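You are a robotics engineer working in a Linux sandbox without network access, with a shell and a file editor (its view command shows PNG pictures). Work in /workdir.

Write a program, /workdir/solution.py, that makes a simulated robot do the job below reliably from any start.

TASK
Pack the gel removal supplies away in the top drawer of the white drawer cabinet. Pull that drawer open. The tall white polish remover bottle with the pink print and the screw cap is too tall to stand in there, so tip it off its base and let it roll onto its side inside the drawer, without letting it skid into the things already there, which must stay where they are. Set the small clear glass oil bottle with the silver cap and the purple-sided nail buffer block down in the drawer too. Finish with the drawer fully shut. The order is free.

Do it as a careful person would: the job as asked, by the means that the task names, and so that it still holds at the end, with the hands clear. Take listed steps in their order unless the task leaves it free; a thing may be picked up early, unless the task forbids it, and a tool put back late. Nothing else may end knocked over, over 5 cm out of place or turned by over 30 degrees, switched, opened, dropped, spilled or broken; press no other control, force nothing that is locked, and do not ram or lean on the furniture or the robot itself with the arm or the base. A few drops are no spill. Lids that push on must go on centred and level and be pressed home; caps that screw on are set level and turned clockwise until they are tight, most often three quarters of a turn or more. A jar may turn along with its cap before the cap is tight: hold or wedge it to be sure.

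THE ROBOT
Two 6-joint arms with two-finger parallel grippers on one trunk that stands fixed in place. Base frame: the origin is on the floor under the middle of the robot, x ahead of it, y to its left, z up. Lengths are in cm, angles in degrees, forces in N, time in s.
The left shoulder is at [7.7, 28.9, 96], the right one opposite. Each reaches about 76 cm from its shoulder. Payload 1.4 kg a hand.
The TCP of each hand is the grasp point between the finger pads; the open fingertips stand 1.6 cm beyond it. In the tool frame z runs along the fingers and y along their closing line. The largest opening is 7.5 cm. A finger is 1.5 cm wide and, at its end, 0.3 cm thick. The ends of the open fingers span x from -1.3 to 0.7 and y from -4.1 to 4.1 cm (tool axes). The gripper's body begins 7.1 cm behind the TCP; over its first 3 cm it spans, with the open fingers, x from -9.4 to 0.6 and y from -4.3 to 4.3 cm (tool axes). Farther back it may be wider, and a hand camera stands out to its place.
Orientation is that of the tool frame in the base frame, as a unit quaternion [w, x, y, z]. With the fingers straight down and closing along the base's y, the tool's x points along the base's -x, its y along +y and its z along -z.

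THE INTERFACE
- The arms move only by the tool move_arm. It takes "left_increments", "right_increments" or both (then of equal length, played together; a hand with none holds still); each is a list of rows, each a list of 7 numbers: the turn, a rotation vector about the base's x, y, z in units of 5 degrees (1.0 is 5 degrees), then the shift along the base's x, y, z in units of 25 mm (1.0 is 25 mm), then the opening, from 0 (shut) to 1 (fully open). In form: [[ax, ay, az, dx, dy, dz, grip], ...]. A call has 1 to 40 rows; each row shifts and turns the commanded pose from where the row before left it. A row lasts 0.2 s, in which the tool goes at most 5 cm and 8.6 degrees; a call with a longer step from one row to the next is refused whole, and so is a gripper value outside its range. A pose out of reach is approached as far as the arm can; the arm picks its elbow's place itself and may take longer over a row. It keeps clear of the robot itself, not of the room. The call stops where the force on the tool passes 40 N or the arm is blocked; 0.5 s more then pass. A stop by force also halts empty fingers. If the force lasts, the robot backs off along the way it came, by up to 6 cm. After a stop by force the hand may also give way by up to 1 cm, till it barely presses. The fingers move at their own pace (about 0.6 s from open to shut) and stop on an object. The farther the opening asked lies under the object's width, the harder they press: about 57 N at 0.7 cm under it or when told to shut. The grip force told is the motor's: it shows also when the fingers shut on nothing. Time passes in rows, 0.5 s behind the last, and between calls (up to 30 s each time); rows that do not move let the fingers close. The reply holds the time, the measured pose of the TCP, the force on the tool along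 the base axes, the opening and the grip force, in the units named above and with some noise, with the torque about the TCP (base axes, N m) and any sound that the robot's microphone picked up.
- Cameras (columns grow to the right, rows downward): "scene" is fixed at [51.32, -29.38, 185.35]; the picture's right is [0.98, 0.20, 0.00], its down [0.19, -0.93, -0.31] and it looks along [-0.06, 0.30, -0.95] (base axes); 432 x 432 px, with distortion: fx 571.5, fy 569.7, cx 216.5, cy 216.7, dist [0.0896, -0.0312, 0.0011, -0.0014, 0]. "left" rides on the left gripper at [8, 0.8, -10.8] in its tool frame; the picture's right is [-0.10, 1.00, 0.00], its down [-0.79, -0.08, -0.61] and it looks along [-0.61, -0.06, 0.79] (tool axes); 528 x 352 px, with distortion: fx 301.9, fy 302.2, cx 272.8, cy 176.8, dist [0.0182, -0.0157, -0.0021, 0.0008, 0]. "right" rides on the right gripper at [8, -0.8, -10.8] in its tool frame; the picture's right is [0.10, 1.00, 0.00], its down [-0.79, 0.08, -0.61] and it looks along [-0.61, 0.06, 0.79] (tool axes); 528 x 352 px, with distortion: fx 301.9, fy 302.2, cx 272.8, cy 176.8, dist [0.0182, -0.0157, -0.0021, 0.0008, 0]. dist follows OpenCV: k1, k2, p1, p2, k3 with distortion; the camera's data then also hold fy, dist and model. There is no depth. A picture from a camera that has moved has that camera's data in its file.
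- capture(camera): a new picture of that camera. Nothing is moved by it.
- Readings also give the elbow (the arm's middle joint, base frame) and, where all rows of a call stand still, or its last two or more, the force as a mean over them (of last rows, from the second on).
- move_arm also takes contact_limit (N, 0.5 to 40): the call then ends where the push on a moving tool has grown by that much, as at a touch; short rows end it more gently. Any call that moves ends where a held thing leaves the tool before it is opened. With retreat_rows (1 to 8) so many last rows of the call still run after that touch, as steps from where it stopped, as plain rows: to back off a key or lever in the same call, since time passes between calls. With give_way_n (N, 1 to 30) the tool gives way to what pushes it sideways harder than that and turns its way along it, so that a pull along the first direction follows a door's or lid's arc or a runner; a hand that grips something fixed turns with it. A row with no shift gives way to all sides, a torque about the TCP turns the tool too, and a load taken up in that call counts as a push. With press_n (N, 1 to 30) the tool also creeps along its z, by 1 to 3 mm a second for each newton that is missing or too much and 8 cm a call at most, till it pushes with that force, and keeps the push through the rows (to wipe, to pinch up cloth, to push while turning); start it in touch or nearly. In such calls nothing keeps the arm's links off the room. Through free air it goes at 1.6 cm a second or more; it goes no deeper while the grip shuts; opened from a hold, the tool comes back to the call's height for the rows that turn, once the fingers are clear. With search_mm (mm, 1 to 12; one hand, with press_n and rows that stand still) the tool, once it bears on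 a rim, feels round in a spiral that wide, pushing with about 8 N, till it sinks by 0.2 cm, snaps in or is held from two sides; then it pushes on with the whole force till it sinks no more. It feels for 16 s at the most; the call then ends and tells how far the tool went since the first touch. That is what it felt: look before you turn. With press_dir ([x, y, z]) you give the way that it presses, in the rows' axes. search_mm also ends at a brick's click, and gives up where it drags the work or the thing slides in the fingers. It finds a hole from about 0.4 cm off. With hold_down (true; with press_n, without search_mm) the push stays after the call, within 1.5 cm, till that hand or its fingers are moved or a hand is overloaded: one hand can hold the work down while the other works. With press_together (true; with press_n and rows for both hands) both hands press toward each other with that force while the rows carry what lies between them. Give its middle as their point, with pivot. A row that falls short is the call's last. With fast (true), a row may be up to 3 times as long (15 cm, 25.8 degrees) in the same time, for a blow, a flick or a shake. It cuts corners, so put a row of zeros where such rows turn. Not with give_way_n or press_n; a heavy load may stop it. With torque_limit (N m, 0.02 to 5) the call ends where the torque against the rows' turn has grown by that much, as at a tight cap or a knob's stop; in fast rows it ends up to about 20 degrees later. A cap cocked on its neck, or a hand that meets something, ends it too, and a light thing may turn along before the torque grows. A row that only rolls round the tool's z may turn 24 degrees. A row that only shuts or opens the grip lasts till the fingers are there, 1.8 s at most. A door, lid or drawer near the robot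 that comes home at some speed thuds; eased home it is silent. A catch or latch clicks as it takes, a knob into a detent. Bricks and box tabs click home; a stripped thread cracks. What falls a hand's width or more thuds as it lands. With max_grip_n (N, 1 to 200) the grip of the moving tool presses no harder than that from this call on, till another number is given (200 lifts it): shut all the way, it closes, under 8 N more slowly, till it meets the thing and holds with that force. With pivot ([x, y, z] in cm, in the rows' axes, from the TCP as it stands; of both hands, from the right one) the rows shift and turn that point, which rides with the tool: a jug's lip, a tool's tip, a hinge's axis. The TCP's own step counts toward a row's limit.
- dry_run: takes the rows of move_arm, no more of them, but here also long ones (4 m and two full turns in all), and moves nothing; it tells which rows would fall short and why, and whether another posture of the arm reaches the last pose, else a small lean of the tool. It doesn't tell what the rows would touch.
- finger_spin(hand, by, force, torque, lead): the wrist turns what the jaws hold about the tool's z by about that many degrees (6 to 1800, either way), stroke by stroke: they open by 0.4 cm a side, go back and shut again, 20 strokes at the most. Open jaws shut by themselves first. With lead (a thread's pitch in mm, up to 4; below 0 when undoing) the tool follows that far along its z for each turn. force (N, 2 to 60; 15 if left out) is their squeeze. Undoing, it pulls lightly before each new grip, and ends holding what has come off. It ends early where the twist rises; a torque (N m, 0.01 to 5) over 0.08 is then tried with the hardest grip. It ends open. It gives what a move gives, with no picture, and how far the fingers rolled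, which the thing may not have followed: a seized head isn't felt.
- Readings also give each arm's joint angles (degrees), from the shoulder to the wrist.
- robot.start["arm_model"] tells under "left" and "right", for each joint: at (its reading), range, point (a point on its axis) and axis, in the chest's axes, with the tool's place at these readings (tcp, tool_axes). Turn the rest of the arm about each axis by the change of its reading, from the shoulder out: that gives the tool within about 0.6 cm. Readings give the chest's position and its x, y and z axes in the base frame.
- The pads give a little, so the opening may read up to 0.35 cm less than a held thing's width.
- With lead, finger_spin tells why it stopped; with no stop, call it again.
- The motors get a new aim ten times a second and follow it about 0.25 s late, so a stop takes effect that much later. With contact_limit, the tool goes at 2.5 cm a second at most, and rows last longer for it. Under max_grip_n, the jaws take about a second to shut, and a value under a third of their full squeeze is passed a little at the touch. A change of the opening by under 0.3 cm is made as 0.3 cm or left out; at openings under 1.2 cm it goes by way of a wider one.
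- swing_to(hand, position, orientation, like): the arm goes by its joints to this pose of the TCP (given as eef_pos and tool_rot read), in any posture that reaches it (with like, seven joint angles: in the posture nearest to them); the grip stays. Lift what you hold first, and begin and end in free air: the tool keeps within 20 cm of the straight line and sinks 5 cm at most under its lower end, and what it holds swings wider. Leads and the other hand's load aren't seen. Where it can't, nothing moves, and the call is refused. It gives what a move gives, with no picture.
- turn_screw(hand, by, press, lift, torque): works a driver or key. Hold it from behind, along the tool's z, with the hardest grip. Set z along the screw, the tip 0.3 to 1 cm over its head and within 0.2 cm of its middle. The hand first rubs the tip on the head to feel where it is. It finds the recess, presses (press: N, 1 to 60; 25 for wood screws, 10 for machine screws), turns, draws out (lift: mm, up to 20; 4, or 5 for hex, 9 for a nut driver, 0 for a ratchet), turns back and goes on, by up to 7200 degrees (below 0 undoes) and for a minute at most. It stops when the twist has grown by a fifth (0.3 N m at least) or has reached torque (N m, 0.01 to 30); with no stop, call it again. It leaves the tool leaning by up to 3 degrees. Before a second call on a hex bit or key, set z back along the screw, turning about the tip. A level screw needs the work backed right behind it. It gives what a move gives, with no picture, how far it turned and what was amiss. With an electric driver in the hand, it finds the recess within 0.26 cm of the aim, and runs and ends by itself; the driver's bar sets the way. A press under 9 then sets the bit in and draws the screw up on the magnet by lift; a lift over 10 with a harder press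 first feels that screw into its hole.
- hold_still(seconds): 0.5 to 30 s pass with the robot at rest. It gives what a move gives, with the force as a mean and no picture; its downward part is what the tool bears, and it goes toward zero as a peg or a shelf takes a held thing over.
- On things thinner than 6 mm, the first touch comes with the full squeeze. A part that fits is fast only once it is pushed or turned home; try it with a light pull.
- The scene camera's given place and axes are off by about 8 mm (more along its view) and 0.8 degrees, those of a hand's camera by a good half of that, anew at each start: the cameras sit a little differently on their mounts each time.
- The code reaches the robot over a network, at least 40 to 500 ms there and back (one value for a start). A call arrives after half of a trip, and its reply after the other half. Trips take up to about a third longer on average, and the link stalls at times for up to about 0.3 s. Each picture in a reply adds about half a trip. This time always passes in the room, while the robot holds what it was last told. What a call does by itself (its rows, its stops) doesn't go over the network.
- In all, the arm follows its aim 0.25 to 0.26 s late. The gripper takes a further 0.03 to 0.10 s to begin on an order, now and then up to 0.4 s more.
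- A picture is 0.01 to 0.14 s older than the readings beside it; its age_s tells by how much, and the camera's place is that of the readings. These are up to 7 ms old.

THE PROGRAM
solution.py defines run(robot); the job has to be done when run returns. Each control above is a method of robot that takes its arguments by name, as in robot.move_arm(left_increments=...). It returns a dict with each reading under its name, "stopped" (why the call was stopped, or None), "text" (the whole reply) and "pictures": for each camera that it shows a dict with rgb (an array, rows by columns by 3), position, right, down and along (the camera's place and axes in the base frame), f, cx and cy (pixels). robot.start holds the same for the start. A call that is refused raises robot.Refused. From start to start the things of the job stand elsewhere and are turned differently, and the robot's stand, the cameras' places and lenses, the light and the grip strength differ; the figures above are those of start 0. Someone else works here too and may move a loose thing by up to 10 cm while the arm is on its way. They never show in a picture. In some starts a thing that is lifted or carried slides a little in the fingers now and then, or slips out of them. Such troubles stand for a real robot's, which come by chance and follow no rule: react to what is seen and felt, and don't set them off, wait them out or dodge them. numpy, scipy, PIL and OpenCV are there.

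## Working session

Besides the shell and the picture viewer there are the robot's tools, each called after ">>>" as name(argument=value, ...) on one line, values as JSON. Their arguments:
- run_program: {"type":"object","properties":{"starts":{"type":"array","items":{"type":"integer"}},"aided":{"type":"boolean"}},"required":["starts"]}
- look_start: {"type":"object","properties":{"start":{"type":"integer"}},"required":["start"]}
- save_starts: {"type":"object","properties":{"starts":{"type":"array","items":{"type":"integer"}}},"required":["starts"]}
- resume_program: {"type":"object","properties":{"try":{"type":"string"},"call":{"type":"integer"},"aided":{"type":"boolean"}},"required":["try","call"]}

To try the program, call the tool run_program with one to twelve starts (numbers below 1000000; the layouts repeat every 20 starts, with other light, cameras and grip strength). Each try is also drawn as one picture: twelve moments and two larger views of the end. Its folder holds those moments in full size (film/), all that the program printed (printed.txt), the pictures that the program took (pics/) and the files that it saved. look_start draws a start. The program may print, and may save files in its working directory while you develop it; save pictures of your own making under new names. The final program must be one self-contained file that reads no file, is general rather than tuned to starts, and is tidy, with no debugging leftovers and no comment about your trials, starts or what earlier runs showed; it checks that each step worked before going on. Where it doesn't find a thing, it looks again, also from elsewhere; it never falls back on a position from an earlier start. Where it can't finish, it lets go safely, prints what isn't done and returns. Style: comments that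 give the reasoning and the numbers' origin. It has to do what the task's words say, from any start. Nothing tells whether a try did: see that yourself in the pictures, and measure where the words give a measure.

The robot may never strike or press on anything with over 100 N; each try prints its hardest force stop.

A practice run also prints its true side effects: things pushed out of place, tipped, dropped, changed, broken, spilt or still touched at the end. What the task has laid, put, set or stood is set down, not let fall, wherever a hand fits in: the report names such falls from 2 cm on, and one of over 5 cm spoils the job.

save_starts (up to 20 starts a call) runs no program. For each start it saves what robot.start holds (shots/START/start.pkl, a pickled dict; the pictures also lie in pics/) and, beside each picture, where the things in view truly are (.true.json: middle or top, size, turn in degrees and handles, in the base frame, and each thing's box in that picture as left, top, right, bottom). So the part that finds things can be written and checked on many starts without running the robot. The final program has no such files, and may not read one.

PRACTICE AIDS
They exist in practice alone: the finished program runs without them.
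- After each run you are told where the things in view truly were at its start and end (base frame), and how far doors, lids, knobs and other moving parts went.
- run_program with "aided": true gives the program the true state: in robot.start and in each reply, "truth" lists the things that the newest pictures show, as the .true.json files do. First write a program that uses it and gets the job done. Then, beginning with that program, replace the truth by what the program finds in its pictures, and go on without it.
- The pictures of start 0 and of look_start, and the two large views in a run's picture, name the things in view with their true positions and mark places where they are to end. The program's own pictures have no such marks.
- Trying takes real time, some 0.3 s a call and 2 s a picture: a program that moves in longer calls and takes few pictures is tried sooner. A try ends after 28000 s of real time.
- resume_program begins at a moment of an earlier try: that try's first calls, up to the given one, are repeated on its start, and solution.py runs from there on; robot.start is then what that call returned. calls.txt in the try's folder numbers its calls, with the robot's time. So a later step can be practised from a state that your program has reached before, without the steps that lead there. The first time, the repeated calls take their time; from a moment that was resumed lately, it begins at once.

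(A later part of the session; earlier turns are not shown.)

```bash
cd /workdir && cat src/70_job.py
```

```text
# --------------------------------------------------------------------------
# The job.
# --------------------------------------------------------------------------

# Some ten times what each weighs; the buffer is foam.
GRIP_FORCE = {REMOVER: 20.0, OIL: 15.0, BUFFER: 8.0}
OPEN_ENOUGH = 24.0      # the contents take up about 10 cm, and the falling remover needs 14 more
SHUT = 0.5              # the pictures show the shut drawer within 0.2 cm of flush
ASTRAY = 3.0            # two views of one thing differ by less, for all the play in the arms
PUSHES = 3              # tries at pushing the remover over before it is tipped in the fingers
TRIES = 6               # failures at one part of the job before it is given up
# Directions to look in (room's frame): down and ahead, then from either side, then flatter.
SIDES = np.array([(0.2, 0.0, -1.0), (0.2, 0.45, -1.0), (0.2, -0.45, -1.0), (0.8, 0.0, -1.0)])


def patch(us, vs, zs):
    return np.stack(grid(us, vs, zs), -1)


def moved_with(p, R, old, new):
    """A pose of the tool on a thing that has turned up elsewhere; None if it lies too differently for that."""
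    own = 2 if old.lying else np.abs(old.axes[2]).argmin()
    period = 360 if old.lying else {REMOVER: 1e-3, OIL: 90, BUFFER: 180}[old.name]
    turned = wrap(bearing(new.axes[:, own]) - bearing(old.axes[:, own]), period)
    if old.height != new.height or abs(turned) > 15 or np.linalg.norm((new.centre - old.centre)[:2]) > ASTRAY:
        return None
    return new.centre + turn(2, turned) @ (p - old.centre), turn(2, turned) @ R


class Job:
    """Works out, again and again, what is to be done next from what has been seen."""

    def __init__(self, robot):
        self.robot = robot
        readings = dict(robot.start)
        left, right = self.hands = [Hand(robot, name, readings) for name in HANDS]
        left.other, right.other = right, left
        self.hand = left                # the one at work
        self.room = None
        self.opened = False             # the drawer is out, and its contents are known
        self.set_down = set()           # what a hand has put in the drawer
        self.pushes = 0                 # tries at pushing the remover over
        self.failures = collections.Counter()

    def choose(self, plan, *details):
        """Give the work to the hand with the cheapest plan; returns that plan's poses."""
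        plans = [plan(hand, *details) for hand in self.hands]
        best = np.argmin([cost + 0.3 * (hand is not self.hand) for hand, (cost, _, _) in zip(self.hands, plans)])
        if not np.isfinite(plans[best][0]):
            raise Trouble("neither arm reaches")
        self.hand = self.hands[best]
        return plans[best][1:]

    # ---- looking

    def look_at(self, points, along, hand=None):
        """A picture of points (room's frame) from about 45 cm; None if no hand gets there."""
        details = self.room.to_base(points), self.room.axes @ along, 45.0
        plans = {h: plan_view(h, *details) for h in ([hand] if hand else self.hands)}
        hand = min(plans, key=lambda h: plans[h][0] + 0.7 * (h is not self.hand))
        cost, p, R = plans[hand]
        if cost > 10:
            return None
        self.hand, hand.opening = hand, FULL_GAP
        hand.travel(p, R)
        return hand.look()

    def look_at_cabinet(self, hand=None, **options):
        """How the cabinet's front shows, from the first side from which it shows well; else None."""
        for aside in (0.0, 0.3, -0.3):
            view = self.look_at(patch([FRONT_U], (-15, 0, 15), (25, 40, 55, 66)), (0.75, aside, -0.65), hand)
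            seen = view and Seen(view, self.room, **options)
            if seen and seen.score > 0.3:
                return seen
        return None

    def find_furniture(self):
        """Roughly in the scene picture, then closely with each hand's camera, which also shows that hand's skew."""
        def views():
            yield View(self.robot.start["pictures"]["scene"])
            for hand in self.hands:
                hand.park()
            yield View(self.robot.capture(camera="scene")["pictures"]["scene"])
            for hand in self.hands:
                yield hand.look()

        fits = (find_room(Sight(view, furniture=True)) for view in views())
        room = next((room for room, score in fits if score > 0.3), None)
        if room is None:
            raise Trouble("the cabinet isn't in sight")
        room.missing = dict.fromkeys(SIZE)
        self.room = self.hands[0].room = self.hands[1].room = room
        for hand in self.hands:
            seen = self.look_at_cabinet(hand, about=(FRONT_U, 0, 52), reach=8.0, rolls=(-5, -2.5, 0, 2.5, 5), tilt=2.5)
            if seen:
                p, R = hand.read_pose()
                hand.skew = hand.skew - to_rotvec(seen.turn) @ hand.wrist_axes(p, R)
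                room.origin[:2] -= (seen.undo(p) - p)[:2]

    def spot(self, view, wanted=None):
        """Enter the things that a picture shows.  Returns the wanted one just as it shows there, or None."""
        room, sight, feet, found = self.room, Sight(view), self.room.footing(), {}
        for name in [*room.things, *room.missing]:
            # Someone may have moved it by 10 cm, and the remover's middle goes as far when it falls.
            near = np.linalg.norm((feet - room.things[name].centre)[:, :2], axis=1) < 15 if name in room.things else ...
            thing, score = find_thing(sight, name, feet[near])
            # What merely happens to be in the picture has to show whole, and more surely.
            spare, whole = (0.0, 0.6) if name == wanted else (0.04, 0.9)
            if score > SURE[name] + spare and share_in_sight(view, thing) > whole:
                found[name] = thing
        if wanted in found and not self.inside(wanted):
            # A small difference is one between the views, and holds for the neighbours too.
            shift = (found[wanted].centre - room.things[wanted].centre) * (1, 1, 0)
            for name, thing in room.things.items():
                thing.centre += shift * (np.linalg.norm(shift) < ASTRAY and not self.inside(name))
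        for thing in found.values():
            room.note(thing)
        return found.get(wanted)

    def look_in_drawer(self, along, wanted=None, pulls=None):
        """Enter how far the drawer is out and what is in it.  Returns the wanted thing, and where the floor showed."""
        room = self.room
        points = np.r_[patch(np.linspace(FRONT_U - room.pull, 0, 5), (-12, 0, 12), [DRAWER_Z + 3]),
                       patch([2 - room.pull], (-12, 0, 12), [GAP_TOP_Z])]
        if wanted in room.things:
            points = np.r_[points, np.repeat(room.to_room(room.things[wanted].box().corners()), 2, 0)]
        view = self.look_at(points, along)
        if not view:
            return None, False
        seen = Seen(view, room, (-10, 0, GAP_TOP_Z), 2.0, (-1.5, 0, 1.5), pulls)
        if seen.score > 0.35:
            room.pull, view = seen.pull, seen.righted(view)
        elif pulls is not None:
            return None, False
        thing = self.spot(view, wanted)
        boxes, shown = find_contents(view, room)
        for box in [] if room.missing else boxes:
            if np.min([b.distance(box.corners()) for b in room.contents] + [np.full(8, np.inf)], 0).max() > 1.5:
                room.contents.append(box)
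        return thing, shown

    def check(self, name):
        """See how a thing has come to rest in the drawer."""
        if not any(self.look_in_drawer(along, name)[0] for along in SIDES):
            self.room.lose(name, self.room.things[name].centre)
            raise Trouble("it doesn't show in the drawer")

    def survey(self):
        """Look for what is missing: round where it was, over the desk and in the drawer, from one side after another."""
        room = self.room
        spots = [room.to_room(near)[:2] for near in room.missing.values() if near is not None and not room.in_drawer(near)]
        spots += [(-16, 36), (-16, 54), None, (5, 36), (5, 58)]
        for along, spot in itertools.product(SIDES, spots):
            if not room.missing:
                return
            if spot is not None:
                view = self.look_at(patch((-11, 0, 11), (-11, 0, 11), [DESK_Z + 3]) + (*spot, 0), along + (0.25, 0, 0))
                if view:
                    self.spot(view)
            elif self.opened:
                self.look_in_drawer(along)
        for name in list(room.missing):
            print(f"The {name} isn't to be found.")
            del room.missing[name]

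    # ---- the drawer

    def open_drawer(self):
        room = self.room
        p, R = self.choose(plan_pull)
        hand, inwards = self.hand, room.axes[:, 0]
        hand.opening = HANDLE_GAP
        hand.travel(p[0] - 8.0 * R[0][:, 2], R[0])
        seen = Seen(hand.look(), room, (-room.pull, 0, HANDLE_Z), 2.0, (-2, 0, 2))
        if seen.score < 0.22:
            hand.shun(p[0], R[0])
            raise Trouble("the handle doesn't show where it should")
        room.origin[:2] += seen.shift[:2]
        p = p + seen.shift
        hand.move(p[0] - 3.5 * R[0][:, 2], R[0], within=0.3)
        hand.follow(p[0], R[0], 4.0)
        gripped = 0.5 < hand.fingers(0, 30.0) < 1.9         # the bar is 1.2 cm thick
        if gripped and not hand.follow(p[1:], R[1:], 7.0):
            lag = (hand.pose()[0] - p[-1]) @ inwards
            if lag > 0.7:
                hand.follow(p[-1], R[-1], 4.0, strain=-min(lag, 2.0) * inwards)
        if gripped:
            room.slide(-room.to_room(hand.pose()[0])[0])
        enough = OPEN_ENOUGH if self.failures["opening"] else -room.to_room(p[-1])[0] - 3.0
        slipped = hand.read("finger_gap") < 0.5
        hand.relax()
        hand.fingers(HANDLE_GAP)
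        p, R = hand.pose()
        hand.follow(p - 3.5 * R[:, 2], R, 6.0)
        if not gripped:
            raise Trouble("the fingers missed the handle")
        hand.withdraw(5.0)

        # Look from more sides till nearly all of the floor that is out has been seen.
        shown, pulls = False, np.arange(0, 42, 0.8) if slipped else room.pull + np.arange(-4, 4.1, 0.8)
        for along in SIDES:
            shown = shown | self.look_in_drawer(along, pulls=None if np.any(shown) else pulls)[1]
            if np.any(shown) and shown[:int((room.pull - 4) / FLOOR_CELL)].mean() > 0.85:
                break
        if not np.any(shown) or room.pull < enough:
            raise Trouble("the drawer doesn't show as open")
        self.opened = True

    def shut_drawer(self):
        room = self.room
        p, R = self.choose(plan_push)
        hand, inwards = self.hand, room.axes[:, 0]
        hand.fingers(0, 10.0)
        hand.travel(p[0] + 6.0 * UP, R[0])
        hand.move(p[0], R[0], within=0.5)
        hand.heard = ""
        stopped = hand.follow(p[1:], R[1:], 5.0)
        # The last 2 cm go against a catch, which clicks as it takes.
        for strain in (2.0, 3.5, 5.0):
            if not stopped and "click" not in hand.heard:
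                stopped = hand.follow(p[-1], R[-1], 3.0, strain=strain * inwards)
        p, R = hand.pose()
        room.slide(max(0.0, FRONT_U - room.to_room(p + R @ (-0.3, 0, FINGERTIP))[0]))
        hand.move(p - 4.0 * inwards + 2.0 * UP, R)
        seen = room.pull < 4 and self.look_at_cabinet(about=(0, 0, HANDLE_Z), reach=2.5, rolls=(-2, 0, 2),
                                                      pulls=np.arange(0, 4.1, 0.5))
        if seen or "click" in hand.heard:
            room.slide(seen.pull if seen else 0.0)
        if room.pull > SHUT:
            raise Trouble("the drawer is still out")

    # ---- the things

    def home_in(self, name, planned, p, R):
        """Look at a thing from close by.  Returns the planned pose as moved with it; None if a new plan is needed."""
        thing = self.spot(self.hand.look(), name)
        if thing is None:
            self.room.lose(name, planned.centre)
            raise Trouble("it isn't where it was")
        return moved_with(p, R, planned, thing)

    def pick(self, carry, name):
        """Close in on a thing, steering by the hand's camera, and lift it.  Returns False if it has been moved."""
        room, hand = self.room, carry.hand
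        planned, p, R = copy.deepcopy(room.things[name]), carry.p, carry.R
        hand.opening = FULL_GAP
        hand.travel(p - STAND_OFF * R[:, 2], R)
        for back in (4.0, 3.0):
            pose = self.home_in(name, planned, carry.p, carry.R)
            if pose is not None:
                p, R = pose
                hand.opening = open_for(carry.width, 3.5)
                # The hand may think itself a little too high or low; the plans go by the desk's true height.
                way = [*p[:2], carry.p[2]] - np.array([[0.0], [3.0]]) * R[:, 2]
            if pose is None or hand.quality(way, R[None], hand.opening, without=[name], graze=True).min() < 0.3:
                hand.withdraw(6.0)
                return False
            hand.move(p - back * R[:, 2], R, within=0.3)
        if name == BUFFER:
            hand.touch_down(p, R)
            hand.follow(hand.pose()[0] - 0.25 * UP, R, 3.0)
        else:
            hand.follow(p, R, 4.0)
        # The buffer's foam gives by a quarter; the bottles' caps are under 0.6 of their width.
        if not 0.62 * carry.width < hand.fingers(0, GRIP_FORCE[name]) < carry.width + 0.7:
            hand.relax()
            hand.fingers(FULL_GAP)
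            raise Trouble("the fingers didn't close on it")
        thing = room.things.pop(name)
        thing.centre[2] += p[2] - carry.p[2]
        centre, axes = in_tool(thing, *hand.pose())
        hand.load, hand.unloaded = (name, centre * (1, 0, 1), axes), hand.slack
        hand.width = hand.read("finger_gap")
        self.set_down.discard(name)
        hand.withdraw(5.0)
        self.still_held()
        return True

    def still_held(self):
        hand = self.hand
        if hand.read("finger_gap") < hand.width - 0.6:
            self.room.lose(hand.load[0], hand.held().centre)
            hand.load, hand.slack = None, hand.unloaded
            raise Trouble("it slipped out of the fingers")

    def put(self, places):
        """Set what is held down at the best of some places, feeling for the ground."""
        hand = self.hand
        p, R, cost = put_poses(hand, places, *hand.load[1:], hand.width + 0.4)
        if not np.isfinite(cost).any():
            raise Trouble("there is no place for it within reach")
        p, R = p[cost.argmin()], R[cost.argmin()]
        hand.travel(p + 9.0 * UP, R)
        hand.move(p + 3.0 * UP, R, speed=6.0)
        self.still_held()
        hand.touch_down(p, R)
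        self.still_held()
        self.let_go()

    def let_go(self):
        hand = self.hand
        thing = hand.held()
        self.room.note(thing)
        if self.room.in_drawer(thing.centre):
            self.set_down.add(thing.name)
        hand.load, hand.slack = None, hand.unloaded
        hand.relax()
        hand.fingers(open_for(hand.width, 2.4))
        hand.withdraw()

    def carry(self, name, carry):
        self.hand = carry.hand
        if not self.pick(carry, name):
            raise Trouble("it has been moved")
        self.put(carry.places)
        if name in self.set_down and not self.to_be_tipped(name):
            self.check(name)

    def tip(self):
        """Push the remover over, by its cap, where it stands in the drawer."""
        room = self.room
        self.pushes += 1
        p, R = self.choose(plan_tip)
        hand, above = self.hand, 6.0 * UP - 2.0 * room.axes[:, 0]
        hand.opening = FULL_GAP
        hand.travel(p[0] + above, R[0])
        pose = self.home_in(REMOVER, copy.deepcopy(room.things[REMOVER]), p[0], R[0])
        if pose is None:
            raise Trouble("it doesn't stand as it was put")
        p = p + pose[0] - p[0]
        hand.fingers(FORK_GAP)
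        hand.move(p[0], R[0], within=0.3)
        hand.follow(p[1:], R[1:], 3.0)
        hand.move(p[0] + above, R[0])
        self.check(REMOVER)
        if not room.things[REMOVER].lying:
            raise Trouble("it still stands")

    # ---- what comes next

    def inside(self, name):
        return name in self.room.things and self.room.in_drawer(self.room.things[name].centre)

    def packed(self, name):
        """The remover has to lie, and the oil to stand, for it might leak."""
        return name in self.set_down and self.inside(name) and self.room.things[name].lying == (name == REMOVER)

    def to_be_tipped(self, name):
        if name != REMOVER or name not in self.set_down or not self.inside(name) or self.pushes >= PUSHES:
            return False
        thing = self.room.things[name]
        return thing.axes[2, 2] > 0.95 and room_to_fall(self.room, thing.centre - UP * thing.height / 2) > 0.3

    def plan_for(self, name):
        """The remover is stood up, to be pushed over.  Failing that, it is let go leaning past its balance, or laid."""
        for lean in (0, 35, 90)[int(self.pushes >= PUSHES):] if name == REMOVER else (0,):
            carry = plan_carry(self.hands, self.room.things[name], drawer_places(self.room, name, lean))
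            if carry.hand:
                break
        return carry

    def next_step(self):
        """What the next step is about, and the step; None when nothing more can be done before shutting."""
        room = self.room
        if room.missing:
            return "looking", self.survey
        if not self.opened:
            return "opening", self.open_drawer
        todo = [name for name in SIZE if name in room.things and not self.packed(name) and self.failures[name] < TRIES]
        if REMOVER in todo and self.to_be_tipped(REMOVER):
            return REMOVER, self.tip
        # The remover goes first, while it has room to fall; of the others, the one that is easier to get at.
        for names in [n for n in todo if n == REMOVER], [n for n in todo if n != REMOVER]:
            plans = {name: self.plan_for(name) for name in names}
            name = min(names, key=lambda n: plans[n].cost + (n == OIL), default=None)
            if name and plans[name].hand:
                return name, lambda: self.carry(name, plans[name])
        return None

    def attempt(self, about, step):
        """Take a step; if it fails, say why and get the hand free."""
        try:
            step()
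            return True
        except (Trouble, self.robot.Refused) as trouble:
            print(f"{about}: {trouble}")
            self.failures[about] += 1
            self.get_free()
            return False

    def get_free(self):
        """Back away, and put down what is held: on the desk, in the drawer, or else on whatever lies below."""
        hand = self.hand
        hand.withdraw(6.0)
        for make, lean in (desk_places, 0), (drawer_places, 0), (desk_places, 90), (None, 0):
            if hand.load:
                try:
                    self.still_held()
                    if make:
                        self.put(make(self.room, hand.load[0], lean))
                    else:
                        self.lower_here()
                except (Trouble, self.robot.Refused):
                    hand.withdraw(6.0)

    def lower_here(self):
        hand, thing = self.hand, self.hand.held()
        below = thing.centre - np.arange(0, 50, 0.25)[:, None] * UP
        free = np.min([b.distance(below) for b in self.room.supports() + self.room.obstacles()], 0) > thing.height / 2
        if not free.all():
            p, R = hand.pose()
            hand.touch_down(p - 0.25 * free.argmin() * UP, R)
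            self.let_go()

    def work(self):
        while not self.attempt("finding the cabinet", self.find_furniture):
            if self.failures["finding the cabinet"] >= 2:
                return
        # Each thing may need some carries, but the job has to end even if they lead nowhere.
        for _ in range(40):
            step = self.next_step()
            if step is None or self.failures[step[0]] >= TRIES or self.hand.load:
                break
            self.attempt(*step)
        for _ in range(3):
            blocked = self.hand.load or self.inside(REMOVER) and not self.room.things[REMOVER].lying
            if self.room.pull > SHUT and not blocked:
                self.attempt("shutting", self.shut_drawer)

    def leave(self):
        for self.hand in self.hand, self.hand.other:
            if not self.attempt("parking", self.hand.park):
                self.attempt("parking", self.hand.park)

    def undone(self):
        if self.room is None:
            return ["the cabinet wasn't found, so nothing is packed"]
        left = [f"the {name} isn't packed as it should be" for name in SIZE if not self.packed(name)]
        return left + ["the drawer isn't shut"] * bool(self.room.pull > SHUT)


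def run(robot):
    job = Job(robot)
    job.work()
    job.leave()
    undone = job.undone()
    print("Not done: " + "; ".join(undone) + "." if undone else "All three things are in the drawer, and it is shut.")
```

```bash
cd /workdir && cat src/50_sight.py src/52_furniture.py src/55_find.py
```

```text
# --------------------------------------------------------------------------
# Seeing.  Furniture and things are found by moving a model of them until its
# outline lies on the picture's edges and its faces on the right colours.
# --------------------------------------------------------------------------


def blurred(image, sigma):
    return cv2.GaussianBlur(np.asarray(image, np.float32), (0, 0), sigma)


def ramp(x, low, high):
    """From -1 at low to 1 at high."""
    return np.clip(2 * (x - low) / (high - low) - 1, -1, 1)


def tints(rgb):
    """Log ratios of red and of blue to green, with the camera's colour cast taken out.

    The robot, the desk and the cabinet are all neutral, so the commonest tint near neutral is the cast.
    """
    log = np.log(blurred(rgb, 1.0) + 8)
    red, blue = log[..., 0] - log[..., 1], log[..., 2] - log[..., 1]
    lit = (rgb[..., 1] > 25) & (rgb.max(-1) < 245)
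    counts = np.histogram2d(red[lit], blue[lit], 81, [(-0.405, 0.405)] * 2)[0]
    a, b = grid(*[np.linspace(-0.4, 0.4, 81)] * 2)
    cast = (blurred(counts, 2.5).ravel() * np.exp(-(a * a + b * b) / (2 * 0.17 ** 2))).argmax()
    return red - a[cast], blue - b[cast]


class Model:
    """What a picture shows of a body: short pieces of its edges, and spots of colour (own frame)."""

    def __init__(self, step, own=None):
        self.step = step
        self.own = own                          # a colour that ends at the body's outline
        self.edges = np.zeros((0, 4, 3))        # the two ends, and the normals of the faces on either side
        self.sharp = np.zeros(0, bool)          # a crease shows from anywhere, a soft edge only as outline
        self.spots = {}                         # by colour: place, and normal times area

    def line(self, a, b, one, other=None):
        """An edge between two faces, or a line drawn on one."""
        ends = np.linspace(a, b, 1 + max(1, round(np.linalg.norm(np.subtract(b, a)) / self.step)))
        pieces = np.stack(np.broadcast_arrays(ends[:-1], ends[1:], one, one if other is None else other), 1)
        self.edges = np.concatenate([self.edges, pieces])
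        self.sharp = np.r_[self.sharp, [other is None or np.dot(one, other) < 0.5] * len(pieces)]

    def face(self, corners, colour=None):
        """Four corners, anticlockwise as seen from outside.  Returns the normal."""
        a, b, c, d = np.array(corners, float)
        area = np.cross(c - a, d - b) / 2
        if colour:
            counts = [max(1, round(np.linalg.norm(side) / self.step / 1.5)) for side in (b - a, d - a)]
            s, t = (x[:, None] for x in grid(*[(np.arange(n) + 0.5) / n for n in counts]))
            places = (1 - t) * (a + s * (b - a)) + t * (d + s * (c - d))
            spots = np.stack(np.broadcast_arrays(places, area / len(places)), 1)
            self.spots[colour] = np.concatenate([self.spots.get(colour, np.zeros((0, 2, 3))), spots])
        return unit(area)

    def loft(self, rings, colours):
        """A closed body over rings of corners; colours are those of its base, its bands and its top."""
        rings = np.array(rings, float)
        rings = np.concatenate([0 * rings[:1] + rings[0].mean(0), rings, 0 * rings[:1] + rings[-1].mean(0)])
        bands, corners = range(len(rings) - 1), range(rings.shape[1])
        normals = [[self.face([rings[k, i - 1], rings[k, i], rings[k + 1, i], rings[k + 1, i - 1]], colours[k])
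                    for i in corners] for k in bands]
        for k, i in itertools.product(bands[1:], corners):
            if normals[k - 1][i] @ (rings[k + 1, i] - rings[k, i]) < 0:      # a hollow edge is mostly hidden
                self.line(rings[k, i - 1], rings[k, i], normals[k - 1][i], normals[k][i])
            if k < bands[-1]:
                self.line(rings[k, i - 1], rings[k + 1, i - 1], normals[k][i - 1], normals[k][i])


class Sight:
    """A picture, prepared for fitting models.  All its maps run from -1 (no) to 1 (yes), and are 0 where hidden."""

    def __init__(self, view, furniture=False):
        self.view = view
        rgb = blurred(view.rgb, 0.8)
        gy, gx = np.gradient(rgb, axis=(0, 1))
        xx, yy, xy = (gx * gx).sum(-1), (gy * gy).sum(-1), (gx * gy).sum(-1)
        # Contrast counts only up to a little over the grain, so that faint edges weigh as much as harsh ones.
        light = rgb.mean(-1)
        faint = 3 * np.median(xx + yy) + (0.02 * light) ** 2 + 0.5
        crest = (xx + yy + cv2.dilate(xx + yy, np.ones((5, 5), np.uint8))) / 2
        red, blue = tints(view.rgb)
        if furniture:
            # The folds of the teal towel run beside the cabinet's edges and would be taken for them.
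            faint[cv2.dilate(np.uint8(red < -0.2), np.ones((5, 5), np.uint8)) > 0] = np.inf
        neutral = ramp(np.hypot(red, blue), 0.25, 0.1)
        olive = np.maximum(-blue - 2.0 * np.abs(red), 0)
        maps = {"edge": np.stack([yy - xx, -2 * xy], -1) / (crest + faint)[..., None],      # twice the edge's angle
                "teal": ramp(-red, 0.04, 0.3),
                "purple": ramp(np.minimum(np.minimum(blue, 2 * blue - red), 2.5 * red), -0.05, 0.2),
                "olive": ramp(olive - 0.7 * blurred(olive, 30), 0.0, 0.09),     # the lamp's broad glare is olive too
                "neutral": neutral,
                "white": np.minimum(neutral, ramp(light, 45, 105)),
                "grey": np.minimum(np.minimum(neutral, ramp(light, 40, 80)),
                                   ramp(blurred(np.sqrt(xx + yy), 1.0) / (light + 20), 0.08, 0.02)),
                "shown": np.ones_like(light)}
        self.maps = {(key, 0): np.float32((image.T * view.clear.T).T) for key, image in maps.items()}

    def at(self, key, pixels, blur=0):
        if (key, blur) not in self.maps:
            gain = blur if key == "edge" else 1.0       # blurring dilutes a thin line
            self.maps[key, blur] = gain * blurred(self.maps[key, 0], blur)
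        return self.view.sample(np.ascontiguousarray(self.maps[key, blur]), pixels)

    def match(self, model, centre, axes, blur, unseen=0.4):
        """How well a model fits at a stack of poses: the mean answers of its edges and of each colour.

        What is out of sight answers 0, with the weight unseen.
        """
        count = len(centre)
        eye = ((self.view.eye - centre)[:, None] @ axes)[:, 0]

        def mean(pose, pixels, answers, weights, least):
            counted = weights * (unseen + (1 - unseen) * self.at("shown", pixels))
            return np.bincount(pose, weights * answers, count) / (np.bincount(pose, counted, count) + least)

        def pixels_of(points, pose, which):
            return self.view.project((points @ np.swapaxes(axes, 1, 2))[pose, which] + centre[pose])

        start, end, *normals = np.moveaxis(model.edges, 1, 0)
        one, other = (eye @ normal.T > (start * normal).sum(1) for normal in normals)
        pose, which = np.nonzero((one != other) | (one & model.sharp))
        a, b = pixels_of(start, pose, which), pixels_of(end, pose, which)
        x, y = (b - a).T
        c, s = self.at("edge", (a + b) / 2, blur).T
        length = np.hypot(x, y) + 1e-6
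        found = {"edge": mean(pose, (a + b) / 2, (c * (x * x - y * y) + s * 2 * x * y) / length ** 2, length, 1.0)}
        if model.own:
            pixels = pixels_of((start + end) / 2 + 0.35 * unit(sum(normals)), pose, which)
            found["round it"] = mean(pose, pixels, -self.at(model.own, pixels, blur), length * (one != other)[pose, which], 1.0)
        for colour, spots in model.spots.items():
            place, area = np.moveaxis(spots, 1, 0)
            facing = (eye @ area.T - (place * area).sum(1)) / np.linalg.norm(eye, axis=1, keepdims=True)
            pose, which = np.nonzero(facing > 0)
            pixels = pixels_of(place, pose, which)
            # Less than about a square centimetre of a colour says little either way.
            found[colour] = mean(pose, pixels, self.at(colour, pixels, blur), facing[pose, which], 0.7)
        return found

    def score(self, *placed, **options):
        """Edges and colours in one number, 1 at best."""
        found = self.match(*placed, **options)
        edge = found.pop("edge")
        return 0.65 * edge + 0.35 * np.mean(list(found.values()), 0) if found else edge


def evolve(score, guess, spread, blur):
    """The parameters x near a guess that give the best score(x, blur), and that score.

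    A cloud of tries follows its best members and takes their shape, while the picture goes from
    blurred to sharp.  x is expected within about spread of the guess; farther off it has to fit better to win.
    """
    rng = np.random.default_rng(0)
    mean, shape = np.zeros(len(guess)), np.eye(len(guess))
    x = np.concatenate([[mean], rng.normal(size=(300, len(guess)))])
    weights = np.log(20.5 / np.arange(1, 21))
    weights /= weights.sum()
    for blur in np.repeat(np.geomspace(blur, 1.2, 5).round(1), 4):
        value = score(guess + x * spread, blur) - 0.003 * (x * x).sum(1)
        elite = x[np.argsort(-value)[:20]]
        shape = 0.2 * shape + 0.8 * ((elite - mean).T * weights) @ (elite - mean) + 1e-5 * np.eye(len(guess))
        mean = weights @ elite
        x = np.concatenate([elite[:1], rng.multivariate_normal(mean, shape, 160)])
    return guess + elite[0] * spread, value.max()


def search(score, seeds, spread, blur, count=3):
    """As evolve, from the best few of many seeds that lie well apart."""
    values = np.concatenate([score(part, blur) for part in np.array_split(seeds, 1 + len(seeds) // 2000)])
    least, fits = min(values.max(), 0.6 * values.max()), []
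    while len(fits) < count and values.max() >= least:
        guess = seeds[values.argmax()]
        fits.append(evolve(score, guess, spread, blur))
        values[np.linalg.norm((seeds - guess) / spread, axis=1) < 3.0] = -np.inf
    return max(fits, key=lambda fit: fit[1])


def find_mount(view, gap):
    """How far a hand's camera (given in the tool's frame) sits off its place, from its own fingers; and the score."""
    # One finger's outline: x, thickness and z.  Traced in the pictures of many mountings, whose errors average out.
    outline = [(-3.93, 0, -3.2), (-0.95, 0, 1.2), (0.6, 0.14, 1.77), (0.6, 0.8, -1.2),
               (0.6, 2.35, -5.0), (0.6, 2.35, -6.26), (-1.5, 2.45, -6.26)]
    model, sight = Model(0.5), Sight(view)
    for side, (a, b) in itertools.product((-1, 1), zip(outline, outline[1:])):
        model.line(*(np.add([a, b], (0, gap / 2, 0)) * (1, side, 1)), (1, 0, 0))
    across = np.arange(-1.2, 1.21, 0.12)
    x, value = search(lambda x, blur: sight.score(model, -x @ view.axes.T, turn(2, 0 * x[:, 0]), blur),
                      np.stack(grid(across, across, np.arange(-2, 2.1, 0.25)), -1), (0.1, 0.1, 0.2), 2.5)
    return view.axes @ x, value


# --------------------------------------------------------------------------
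# Finding the furniture (models in the room's frame).
# --------------------------------------------------------------------------

OUT, LEFT = np.array([-1.0, 0.0, 0.0]), np.array([0.0, 1.0, 0.0])


def level(u0, u1, v0, v1, z):
    return [(u0, v0, z), (u1, v0, z), (u1, v1, z), (u0, v1, z)]


def add_bar(model, z):
    """A handle's bowed bar.  Its chrome shows edges about 0.4 cm from its middle."""
    ring = 0.38 * heading(np.arange(22.5, 360, 45))[:, [1, 2, 0]]
    model.loft([ring + (u, v, z) for u, v in ((0.7, -4.3), (0.0, -1.5), (0.0, 1.5), (0.7, 4.3))], [None] * 5)


def cabinet_model(gaps, low):
    """The cabinet from its towel down to a height, with so many of the gaps over its drawers."""
    model = Model(2.0)
    model.face(level(7.5, 48, -7.5, 15.5, CABINET_Z + 2), "teal")
    model.face(level(FRONT_U + 0.5, 40, -17, -10.5, CABINET_Z), "white")
    model.face(level(FRONT_U, 6.0, -17, 17, CABINET_Z), "white")
    model.face([(FRONT_U, v, z) for v, z in ((17.5, low), (-17.5, low), (-17.5, CABINET_Z), (17.5, CABINET_Z))], "white")
    model.line((FRONT_U, -CABINET_HALF, CABINET_Z), (FRONT_U, CABINET_HALF, CABINET_Z), OUT, UP)
    for z in GAP_TOP_Z - GAP_PITCH * np.arange(gaps):
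        model.line((FRONT_U, -GAP_HALF, z), (FRONT_U, GAP_HALF, z), OUT)
    for z in HANDLE_Z - GAP_PITCH * np.arange(1, gaps - 1):
        add_bar(model, z)
    for side in (-1, 1):
        corner = np.array([FRONT_U, side * CABINET_HALF, CABINET_Z])
        model.line(corner, corner - 30 * OUT, side * LEFT, UP)
        model.line(corner, (FRONT_U, corner[1], low), side * LEFT, OUT)
        if gaps > 1:
            model.line((FRONT_U, side * GAP_HALF, GAP_TOP_Z), (FRONT_U, side * GAP_HALF, low), OUT)
    return model


def drawer_model(shut):
    """The top drawer's handle; and its front, where that stands out."""
    model = Model(1.0)
    add_bar(model, HANDLE_Z)
    if not shut:
        model.loft([level(FRONT_U, INSIDE_U - 0.1, -15.5, 15.5, z) for z in (55.5, GAP_TOP_Z - 0.1)], [None, None, "white"])
    return model


def find_room(sight):
    """The room's frame from a wide picture, good to about 3 cm; and the score."""
    model = cabinet_model(0, 30.0)
    model.face(level(DESK_U, 20, DESK_V, 50, DESK_Z), "neutral")
    model.line((DESK_U, DESK_V, DESK_Z), (DESK_U, 70, DESK_Z), OUT, UP)
    model.line((DESK_U, DESK_V, DESK_Z), (30, DESK_V, DESK_Z), -LEFT, UP)
    # Wherever the cabinet stands, its towel covers the middle of the teal in the picture.
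    teal = (sight.maps["teal", 0] > 0.8).astype(np.uint8)
    rows, columns = np.nonzero(cv2.erode(teal, np.ones((15, 15), np.uint8)))
    if not len(rows):
        return None, 0.0
    middle = sight.view.at_height([np.median(columns), np.median(rows)], CABINET_Z + 2) * [1, 1, 0]
    u, v, yaw = grid(range(8, 41, 3), range(-6, 16, 3), range(-100, 101, 8))        # it faces the robot, more or less
    (x, y, _, yaw), value = search(lambda x, blur: sight.score(model, x[:, :3], turn(2, x[:, 3]), blur, unseen=0.7),
                                   np.c_[middle - apply(turn(2, yaw), np.c_[u, v, 0 * u]), yaw], (2.5, 2.5, 1.5, 4.0), 6.0)
    return Room((x, y), yaw), value


class Seen:
    """How the cabinet shows against where it is thought to be: turned about one of its points, and shifted.

    The point is sought within reach, the roll about the line of sight within rolls, and the drawer at pulls.
    """

    def __init__(self, view, room, about, reach, rolls=(0,), pulls=None, tilt=1.0):
        pulls = [room.pull] if pulls is None else pulls
        shut = max(pulls) < 5
        sight, about = Sight(view, furniture=True), room.to_base(about)
        cabinet = cabinet_model(5, 20.0) if shut else cabinet_model(1, GAP_TOP_Z)
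        drawer = drawer_model(shut)

        def score(x, blur):
            R = from_rotvec(x[:, 3:6] @ view.axes.T)
            origin, axes = about + x[:, :3] @ view.axes.T + R @ (room.origin - about), R @ room.axes
            share = 0.2 if shut else 0.5
            return ((1 - share) * sight.score(cabinet, origin, axes, blur, unseen=0.2)
                    + share * sight.score(drawer, origin - x[:, 6:] * axes[:, :, 0], axes, blur))

        step = 4.0 * np.linalg.norm(about - view.eye) / view.focal[0]       # four pixels
        across = np.arange(-reach, reach + step, step)
        seeds = np.stack(grid(across, across, np.array([-0.4, 0, 0.4]) * reach, [0], [0], rolls, pulls), -1)
        spread = (step, step, 0.2 * reach + 0.2, tilt, tilt, 0.7 * tilt, 0.5 if len(pulls) > 1 else 1e-3)
        x, self.score = search(score, seeds, spread, 3.0)
        self.about, self.shift, self.pull = about, view.axes @ x[:3], x[6]
        self.turn = from_rotvec(view.axes @ x[3:6])

    def undo(self, point):
        """Where a point that goes with the camera lies, if the cabinet stands as thought."""
        return self.about + (point - self.about - self.shift) @ self.turn

    def righted(self, view):
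        """The picture with its camera put where the cabinet says it was."""
        return view.moved(self.turn.T, self.about + self.shift, -self.shift)


# --------------------------------------------------------------------------
# Finding the three things.  Their profiles were traced in close pictures.
# --------------------------------------------------------------------------


def circle(radius, z, corners=16):
    return radius * heading(np.arange(corners) * 360 / corners) + z * UP


def oblong(a, b, z, bevel=0.0):
    """The corners of a level rectangle with half sides a and b."""
    half = [(a, b - bevel), (a - bevel, b), (bevel - a, b), (-a, b - bevel)] if bevel else [(a, b), (-a, b)]
    return np.array([(s * x, s * y, z) for s in (1, -1) for x, y in half])


def thing_model(name):
    model = Model(1.0) if name == REMOVER else Model(0.6, "olive" if name == OIL else "grey")
    base = -SIZE[name][2] / 2
    if name == REMOVER:
        profile = [(2.1, 0.0), (2.42, 0.5), (2.42, 9.0), (2.1, 9.9), (1.1, 11.1), (1.1, 11.8), (1.4, 11.8), (1.4, 13.6)]
        model.loft([circle(r, base + z) for r, z in profile], ["white"] * 4 + [None] * 3 + ["teal"] * 2)
    elif name == OIL:
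        profile = [(1.75, 0.0), (1.75, 3.7), (1.4, 4.25)]
        model.loft([oblong(r, r, base + z, 0.35) for r, z in profile], ["olive", "olive", "olive", None])
        model.loft([circle(0.85, base + z, 12) for z in (4.4, 7.2)], [None, "neutral", "neutral"])
    else:
        model.loft([oblong(1.8, 1.35, z) for z in (base, -base)], ["grey", "purple", "grey"])
    return model


MODELS = {name: thing_model(name) for name in SIZE}
# How each can rest, with the bearings that look different; and a point on it whose colour gives it away.
RESTS = {REMOVER: [(np.eye(3), range(1)), (turn(1, 90), range(0, 360, 12))],
         OIL: [(np.eye(3), range(0, 90, 30)), (turn(1, 90), range(0, 360, 30))],
         BUFFER: [(np.eye(3), range(0, 180, 20)), (turn(0, 90), range(0, 180, 20)), (turn(1, 90), range(0, 180, 20))]}
# False fits stay under these scores; true ones, of things in plain sight, are 0.1 to 0.3 higher.
SURE = {REMOVER: 0.43, OIL: 0.35, BUFFER: 0.38}
FLOOR_CELL = 0.25
MARKS = {REMOVER: ((0, 0, 6.0), "teal"), OIL: ((0, 0, -1.8), "olive"), BUFFER: ((0, 0, 0.3), "grey")}


def find_thing(sight, name, feet):
    """The best fit of a thing that rests, in whichever way, over one of these spots; and the score."""
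    best = None, 0.0
    mark, colour = MARKS[name]
    for odd, (rest, bearings) in enumerate(RESTS[name]):
        def placed(x):
            return x[:, :3], turn(0, x[:, 3]) @ turn(1, x[:, 4]) @ turn(2, x[:, 5]) @ rest

        spot, way = grid(range(len(feet)), bearings)
        seeds = np.c_[feet[spot.astype(int)] + UP * (np.abs(rest[2]) @ SIZE[name]) / 2, 0 * way, 0 * way, way]
        pixels = sight.view.project(seeds[:, :3] + placed(seeds)[1] @ mark)
        likely = np.where(sight.view.shows(pixels), sight.at(colour, pixels, 1.5), -1)
        seeds = seeds[np.argsort(-likely)[:min(6000, (likely > -0.8).sum())]]
        if not len(seeds):
            continue
        scale = sight.view.focal[0] / np.linalg.norm(seeds[:, :3] - sight.view.eye, axis=1).min()      # pixels per cm
        # The camera's own height and lean are a little uncertain, so the thing's are left as free.
        x, value = search(lambda x, blur: sight.score(MODELS[name], *placed(x), blur), seeds,
                          (0.7, 0.7, 0.6, 1.5, 1.5, 10.0), np.clip(0.3 * scale, 1.5, 5.0).round(1), 4)
        # Standing on its base is the likeliest, so another way has to fit clearly better.
        value -= 0.04 * bool(odd)
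        if value > best[1] and np.abs(seeds[:, 2] - x[2]).min() < 2.8:
            best = Thing(name, x[:3], turn(2, x[5]) @ rest), value
    return best




def share_in_sight(view, thing):
    return view.shows(view.project(thing.centre + MODELS[thing.name].edges[:, 0] @ thing.axes.T)).mean()


def find_contents(view, room):
    """Boxes round whatever else stands out from the open drawer's dark floor; and where the floor was in sight."""
    view, cell = copy.copy(view), FLOOR_CELL
    for body in room.drawer_parts()[0], room.box(FRONT_U, 30, -CABINET_HALF, CABINET_HALF, GAP_TOP_Z, CABINET_Z):
        view.hide(body.corners(), 6)
    for thing in room.things.values():
        view.hide(thing.box().corners(), 8)
    us = np.arange(INSIDE_U + 1, INSIDE_U + INSIDE_LENGTH, cell) - room.pull
    vs = np.arange(0.5 - INSIDE_HALF, INSIDE_HALF - 0.5, cell)
    floor = np.stack(grid(us, vs, [DRAWER_Z + 2.0]), -1).reshape(len(us), len(vs), 3)
    pixels = view.project(room.to_base(floor))
    shown = view.shows(pixels) & (floor[..., 0] < FRONT_U - 1)
    if not shown.any():
        return [], shown
    light = view.sample(blurred(view.rgb.max(-1), 1.0), pixels)
    # The floor's stains are up to 1.6 times as light as the floor; the things are at least twice as light.
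    bright = np.uint8(shown & (light > 1.6 * np.median(light[shown]) + 15))
    boxes = []
    for outline in cv2.findContours(bright, cv2.RETR_EXTERNAL, cv2.CHAIN_APPROX_SIMPLE)[0]:
        if cv2.contourArea(outline) * cell ** 2 > 2.0:
            (v, u), (wide, long), angle = cv2.minAreaRect(outline)
            # A single picture tells no height; the tallest of them, the brush, is 3.5 cm high.
            middle = room.to_base([us[0] + u * cell, vs[0] + v * cell, DRAWER_Z + 1.75])
            boxes.append(Box(middle, (long * cell + 0.4, wide * cell + 0.4, 3.5), room.yaw - angle))
    return boxes, shown
```

```bash
cd /workdir && cat dev/trace.py; cat dev/e6.py; ls runs | tail -20
```

```text
# ---- development tracing (not part of the final program)
import pickle, time
np.set_printoptions(precision=2, suppress=True, linewidth=200)
_J = {}
def _log(*a):
    with open('log.txt', 'a') as f: print('%.0f' % _J['job'].hand.readings['time_s'] if _J else '', *a, file=f)
def _rr(p): return _J['job'].room.to_room(p)
def _wrap(cls, name, before=None, after=None):
    f = getattr(cls, name) if cls else globals()[name]
    def g(*a, **k):
        if before: before(*a, **k)
        t0 = time.process_time(); r = f(*a, **k)
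        if after: after(r, time.process_time() - t0, *a, **k)
        return r
    if cls: setattr(cls, name, g)
    else: globals()[name] = g
def _looked(v, dt, h):
    _J['n'] = _J.get('n', -1) + 1; j = _J['job']
    pickle.dump(dict(view=vars(v), room=j.room and (j.room.origin, j.room.yaw, j.room.pull), hand=h.name, pose=h.pose(), step=_J.get('step'), truth=_J.get('truth')), open('look_%02d.pkl' % _J['n'], 'wb'))
    _log('look', _J['n'], h.name, 'at', _rr(h.pose()[0]) if j.room else '', 'z', h.pose()[1][:, 2])
_wrap(Job, '__init__', after=lambda r, dt, s, robot: (_J.update(job=s), _log('mounts', [h.mount for h in s.hands])))
_wrap(Hand, 'look', after=_looked)
class _Robot:
    def __init__(s, r): s.r = r; s.start = r.start; s.Refused = r.Refused; s.move_arm = r.move_arm
    def capture(s, camera):
        x = s.r.capture(camera=camera); _J['truth'] = x.get('truth'); return x
_run = run
def run(robot): _run(_Robot(robot))
def _err(t):
    n = {REMOVER: 'polish remover bottle', OIL: 'cuticle oil bottle', BUFFER: 'nail buffer'}[t.name]
    x = next((x for x in _J.get('truth') or [] if x['name'] == n and (t.name != BUFFER or abs(x['size'][1] - 2.7) < .01)), None)
    return ('err', t.centre - x['centre'] - (x['tilt'] < 45) * UP * (SIZE[t.name][2] - x['size'][2]) / 2, 'tilt', x['tilt']) if x else ()
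def _errh(s):
    x = next((x for x in _J.get('truth') or [] if x['name'] == 'top drawer'), None)
    return ('true handle', _rr(x['handles'][0]), x['now']) if x else ()
_wrap(Job, 'attempt', lambda s, about, step: (_J.update(step=about), _log('==', about)), lambda r, dt, s, about, step: _log('== done' if r else '== FAILED', about, 'cpu %.0f' % dt, 'pull %.1f' % s.room.pull if s.room else '', {n[:3]: (_rr(t.centre), t.lying) for n, t in s.room.things.items()} if s.room else ''))
_wrap(Job, 'next_step', after=lambda r, dt, s: _log('planned in %.1f' % dt))
_wrap(Job, 'plan_for', after=lambda c, dt, s, name: _log('plan', name, 'cost %.1f' % c.cost, c.hand and (c.hand.name, c.R[:, 2], c.width, 'lean', c.places.lean, 'z', round(c.places.centre[0][2]))))
_wrap(Seen, '__init__', after=lambda r, dt, s, *a, **k: _log('  seen %.2f' % s.score, s.shift, to_rotvec(s.turn), 'pull %.1f' % s.pull, *_errh(s)))
_wrap(None, 'find_room', after=lambda r, dt, s: _log('  room %.2f' % r[1], r[0] and (r[0].origin, r[0].yaw)))
_wrap(None, 'find_thing', after=lambda r, dt, s, name, feet: r[0] and r[1] > SURE[name] - .12 and _log('  ', name[:3], '%.2f' % r[1], 'ok' if r[1] > SURE[name] else 'no', _rr(r[0].centre), 'h', r[0].height, 'yaw %.0f' % bearing(r[0].axes[:, 2 if r[0].lying else 0]), 'sight %.2f' % share_in_sight(s.view, r[0]), *_err(r[0])))
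_wrap(None, 'find_contents', after=lambda r, dt, v, room: _log('  contents', [(_rr(b.centre)[:2], 2 * b.half[:2]) for b in r[0]]))
_wrap(Hand, 'fingers', after=lambda r, dt, h, *a: _log('fingers', h.name, a, '->', r, 'at', _rr(h.pose()[0]), 'slack', h.slack[:3]))
_wrap(Hand, 'touch_down', after=lambda r, dt, h, p, R: _log('touched', h.pose()[0] - p, 'F', h.read('contact_force')))
_wrap(Hand, 'send', after=lambda r, dt, h, *a, **k: (r or 'heard' in h.readings['text']) and _log('  SEND', h.name, r, [l[:160] for l in h.readings['text'].split('\n') if not l.startswith(('left_', 'right_', 'chest', 'time_s', 'left joints', 'right joints'))], 'at', _rr(h.pose()[0])))
_print = print
def print(*a, file=None):
    _print(*a, file=file) if file else (_print(*[str(x)[:120] for x in a]), _log('PRINT', *a))
import pickle
def run(robot):
    rd=dict(robot.start); rng=np.random.default_rng(1)
    H={n:Hand(robot,n,rd) for n in HANDS}; room=Room([164,-18],0)
    for n,m in (HANDS,HANDS[::-1]): H[n].other=H[m]; H[n].room=room
    for h in H.values(): h.park()
    h=H['right']; h.travel(np.array([40,-18,78.]),leaning(20,0,0))
    out=[]; shown=0
    for k in range(260):
        p=np.array([rng.uniform(38,42),rng.uniform(-32,0),rng.uniform(58,75)]); R=leaning(rng.uniform(0,45),rng.uniform(-20,40),rng.choice([-90,90,0,45,-45]))
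        if h.arm.inverse(p,R)[1]<3: continue
        rows=[np.r_[to_rotvec(R@h.aim[1].T)/5,(p-h.aim[0])/2.5,.5].tolist()]+[[0,0,0,-.25,0,0,.5]]*39
        r=robot.dry_run(right_increments=rows)
        if shown<4: print(r); shown+=1
        out.append((p,R,r['text'] if isinstance(r,dict) else r))
    pickle.dump(out,open('dry.pkl','wb'))
017_start4
017_start5
017_start6
017_start7
017_start8
017_start9
018_start10
018_start12
018_start13
018_start14
018_start15
018_start16
019_start20
020_start20
021_start21
021_start31
021_start35
021_start37
021_start38
021_start39
```

```bash
cd /workdir && cut -c1-420 runs/021_start35/log.txt | sed 's/{.*//' | tail -25; ls runs/021_start35 | head -20; tail -12 runs/021_start35/calls.txt | cut -c1-300; ls runs/*/dry.pkl
```

```text
280    nai 0.60 ok [-10.04  -6.47  57.29] h 1.3 yaw 167 sight 1.00 err [-0.12 -0.95  0.09] tilt 0
280    oil 0.52 ok [-4.89 -1.74 61.08] h 7.2 yaw 31 sight 1.00 err [-0.13 -1.17  0.98] tilt 0
280   contents [(array([-18.26,  -6.25]), array([4.4, 3.4])), (array([-22.11,  -5.55]), array([3.98, 1.97])), (array([-22.19,   4.51]), array([10.38,  4.34]))]
280 == done oil bottle cpu 5 pull 35.5 
280 planned in 0.0
280 == shutting
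288 fingers left (0, 10.0) -> 0.06 at [-16.06  -0.81  92.17] slack [0.1  0.01 0.24]
293   SEND left out of reach ["left hand out of reach, approached as far as the arm can: row 17 (row 17: the arm would meet the robot's body; short by 0.5 cm and 3.0 degrees)"] at [-32.96   4.61  73.  ]
293 PRINT shutting: the left arm was stopped: out of reach
295 == FAILED shutting cpu 0 pull 35.5 
295 == shutting
296 fingers left (0, 10.0) -> 0.06 at [-32.79   5.08  78.81] slack [0.1  0.01 0.24]
298   SEND left out of reach ["left hand out of reach, approached as far as the arm can: row 4 (row 4: the arm would meet the robot's body; short by 1.5 cm and 2.0 degrees)"] at [-33.41   5.69  75.49]
298 PRINT shutting: the left arm was stopped: out of reach
300 == FAILED shutting cpu 0 pull 35.5 
300 == shutting
301 fingers left (0, 10.0) -> 0.06 at [-33.15   6.04  81.48] slack [0.1  0.01 0.24]
303   SEND left out of reach ["left hand out of reach, approached as far as the arm can: row 5 (row 5: the arm would meet the robot's body; short by 1.5 cm and 1.0 degrees)"] at [-33.7    6.32  75.83]
303 PRINT shutting: the left arm was stopped: out of reach
305 == FAILED shutting cpu 0 pull 35.5 
305 == parking
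309 == done parking cpu 0 pull 35.5 
309 == parking
309 == done parking cpu 0 pull 35.5 
309 PRINT Not done: the drawer isn't shut.
calls.txt
film
film.png
log.txt
look_00.pkl
look_01.pkl
look_02.pkl
look_03.pkl
look_04.pkl
look_05.pkl
look_06.pkl
look_07.pkl
look_08.pkl
look_09.pkl
look_10.pkl
look_11.pkl
look_12.pkl
look_13.pkl
look_14.pkl
look_15.pkl
97 279.5 s move_arm
98 279.6 s capture
99 288.5 s move_arm
100 292.6 s move_arm
101 294.7 s move_arm
102 296.2 s move_arm
103 297.7 s move_arm
104 299.8 s move_arm
105 301.4 s move_arm
106 303.1 s move_arm
107 305.1 s move_arm
108 308.8 s move_arm
runs/010_start0/dry.pkl
```

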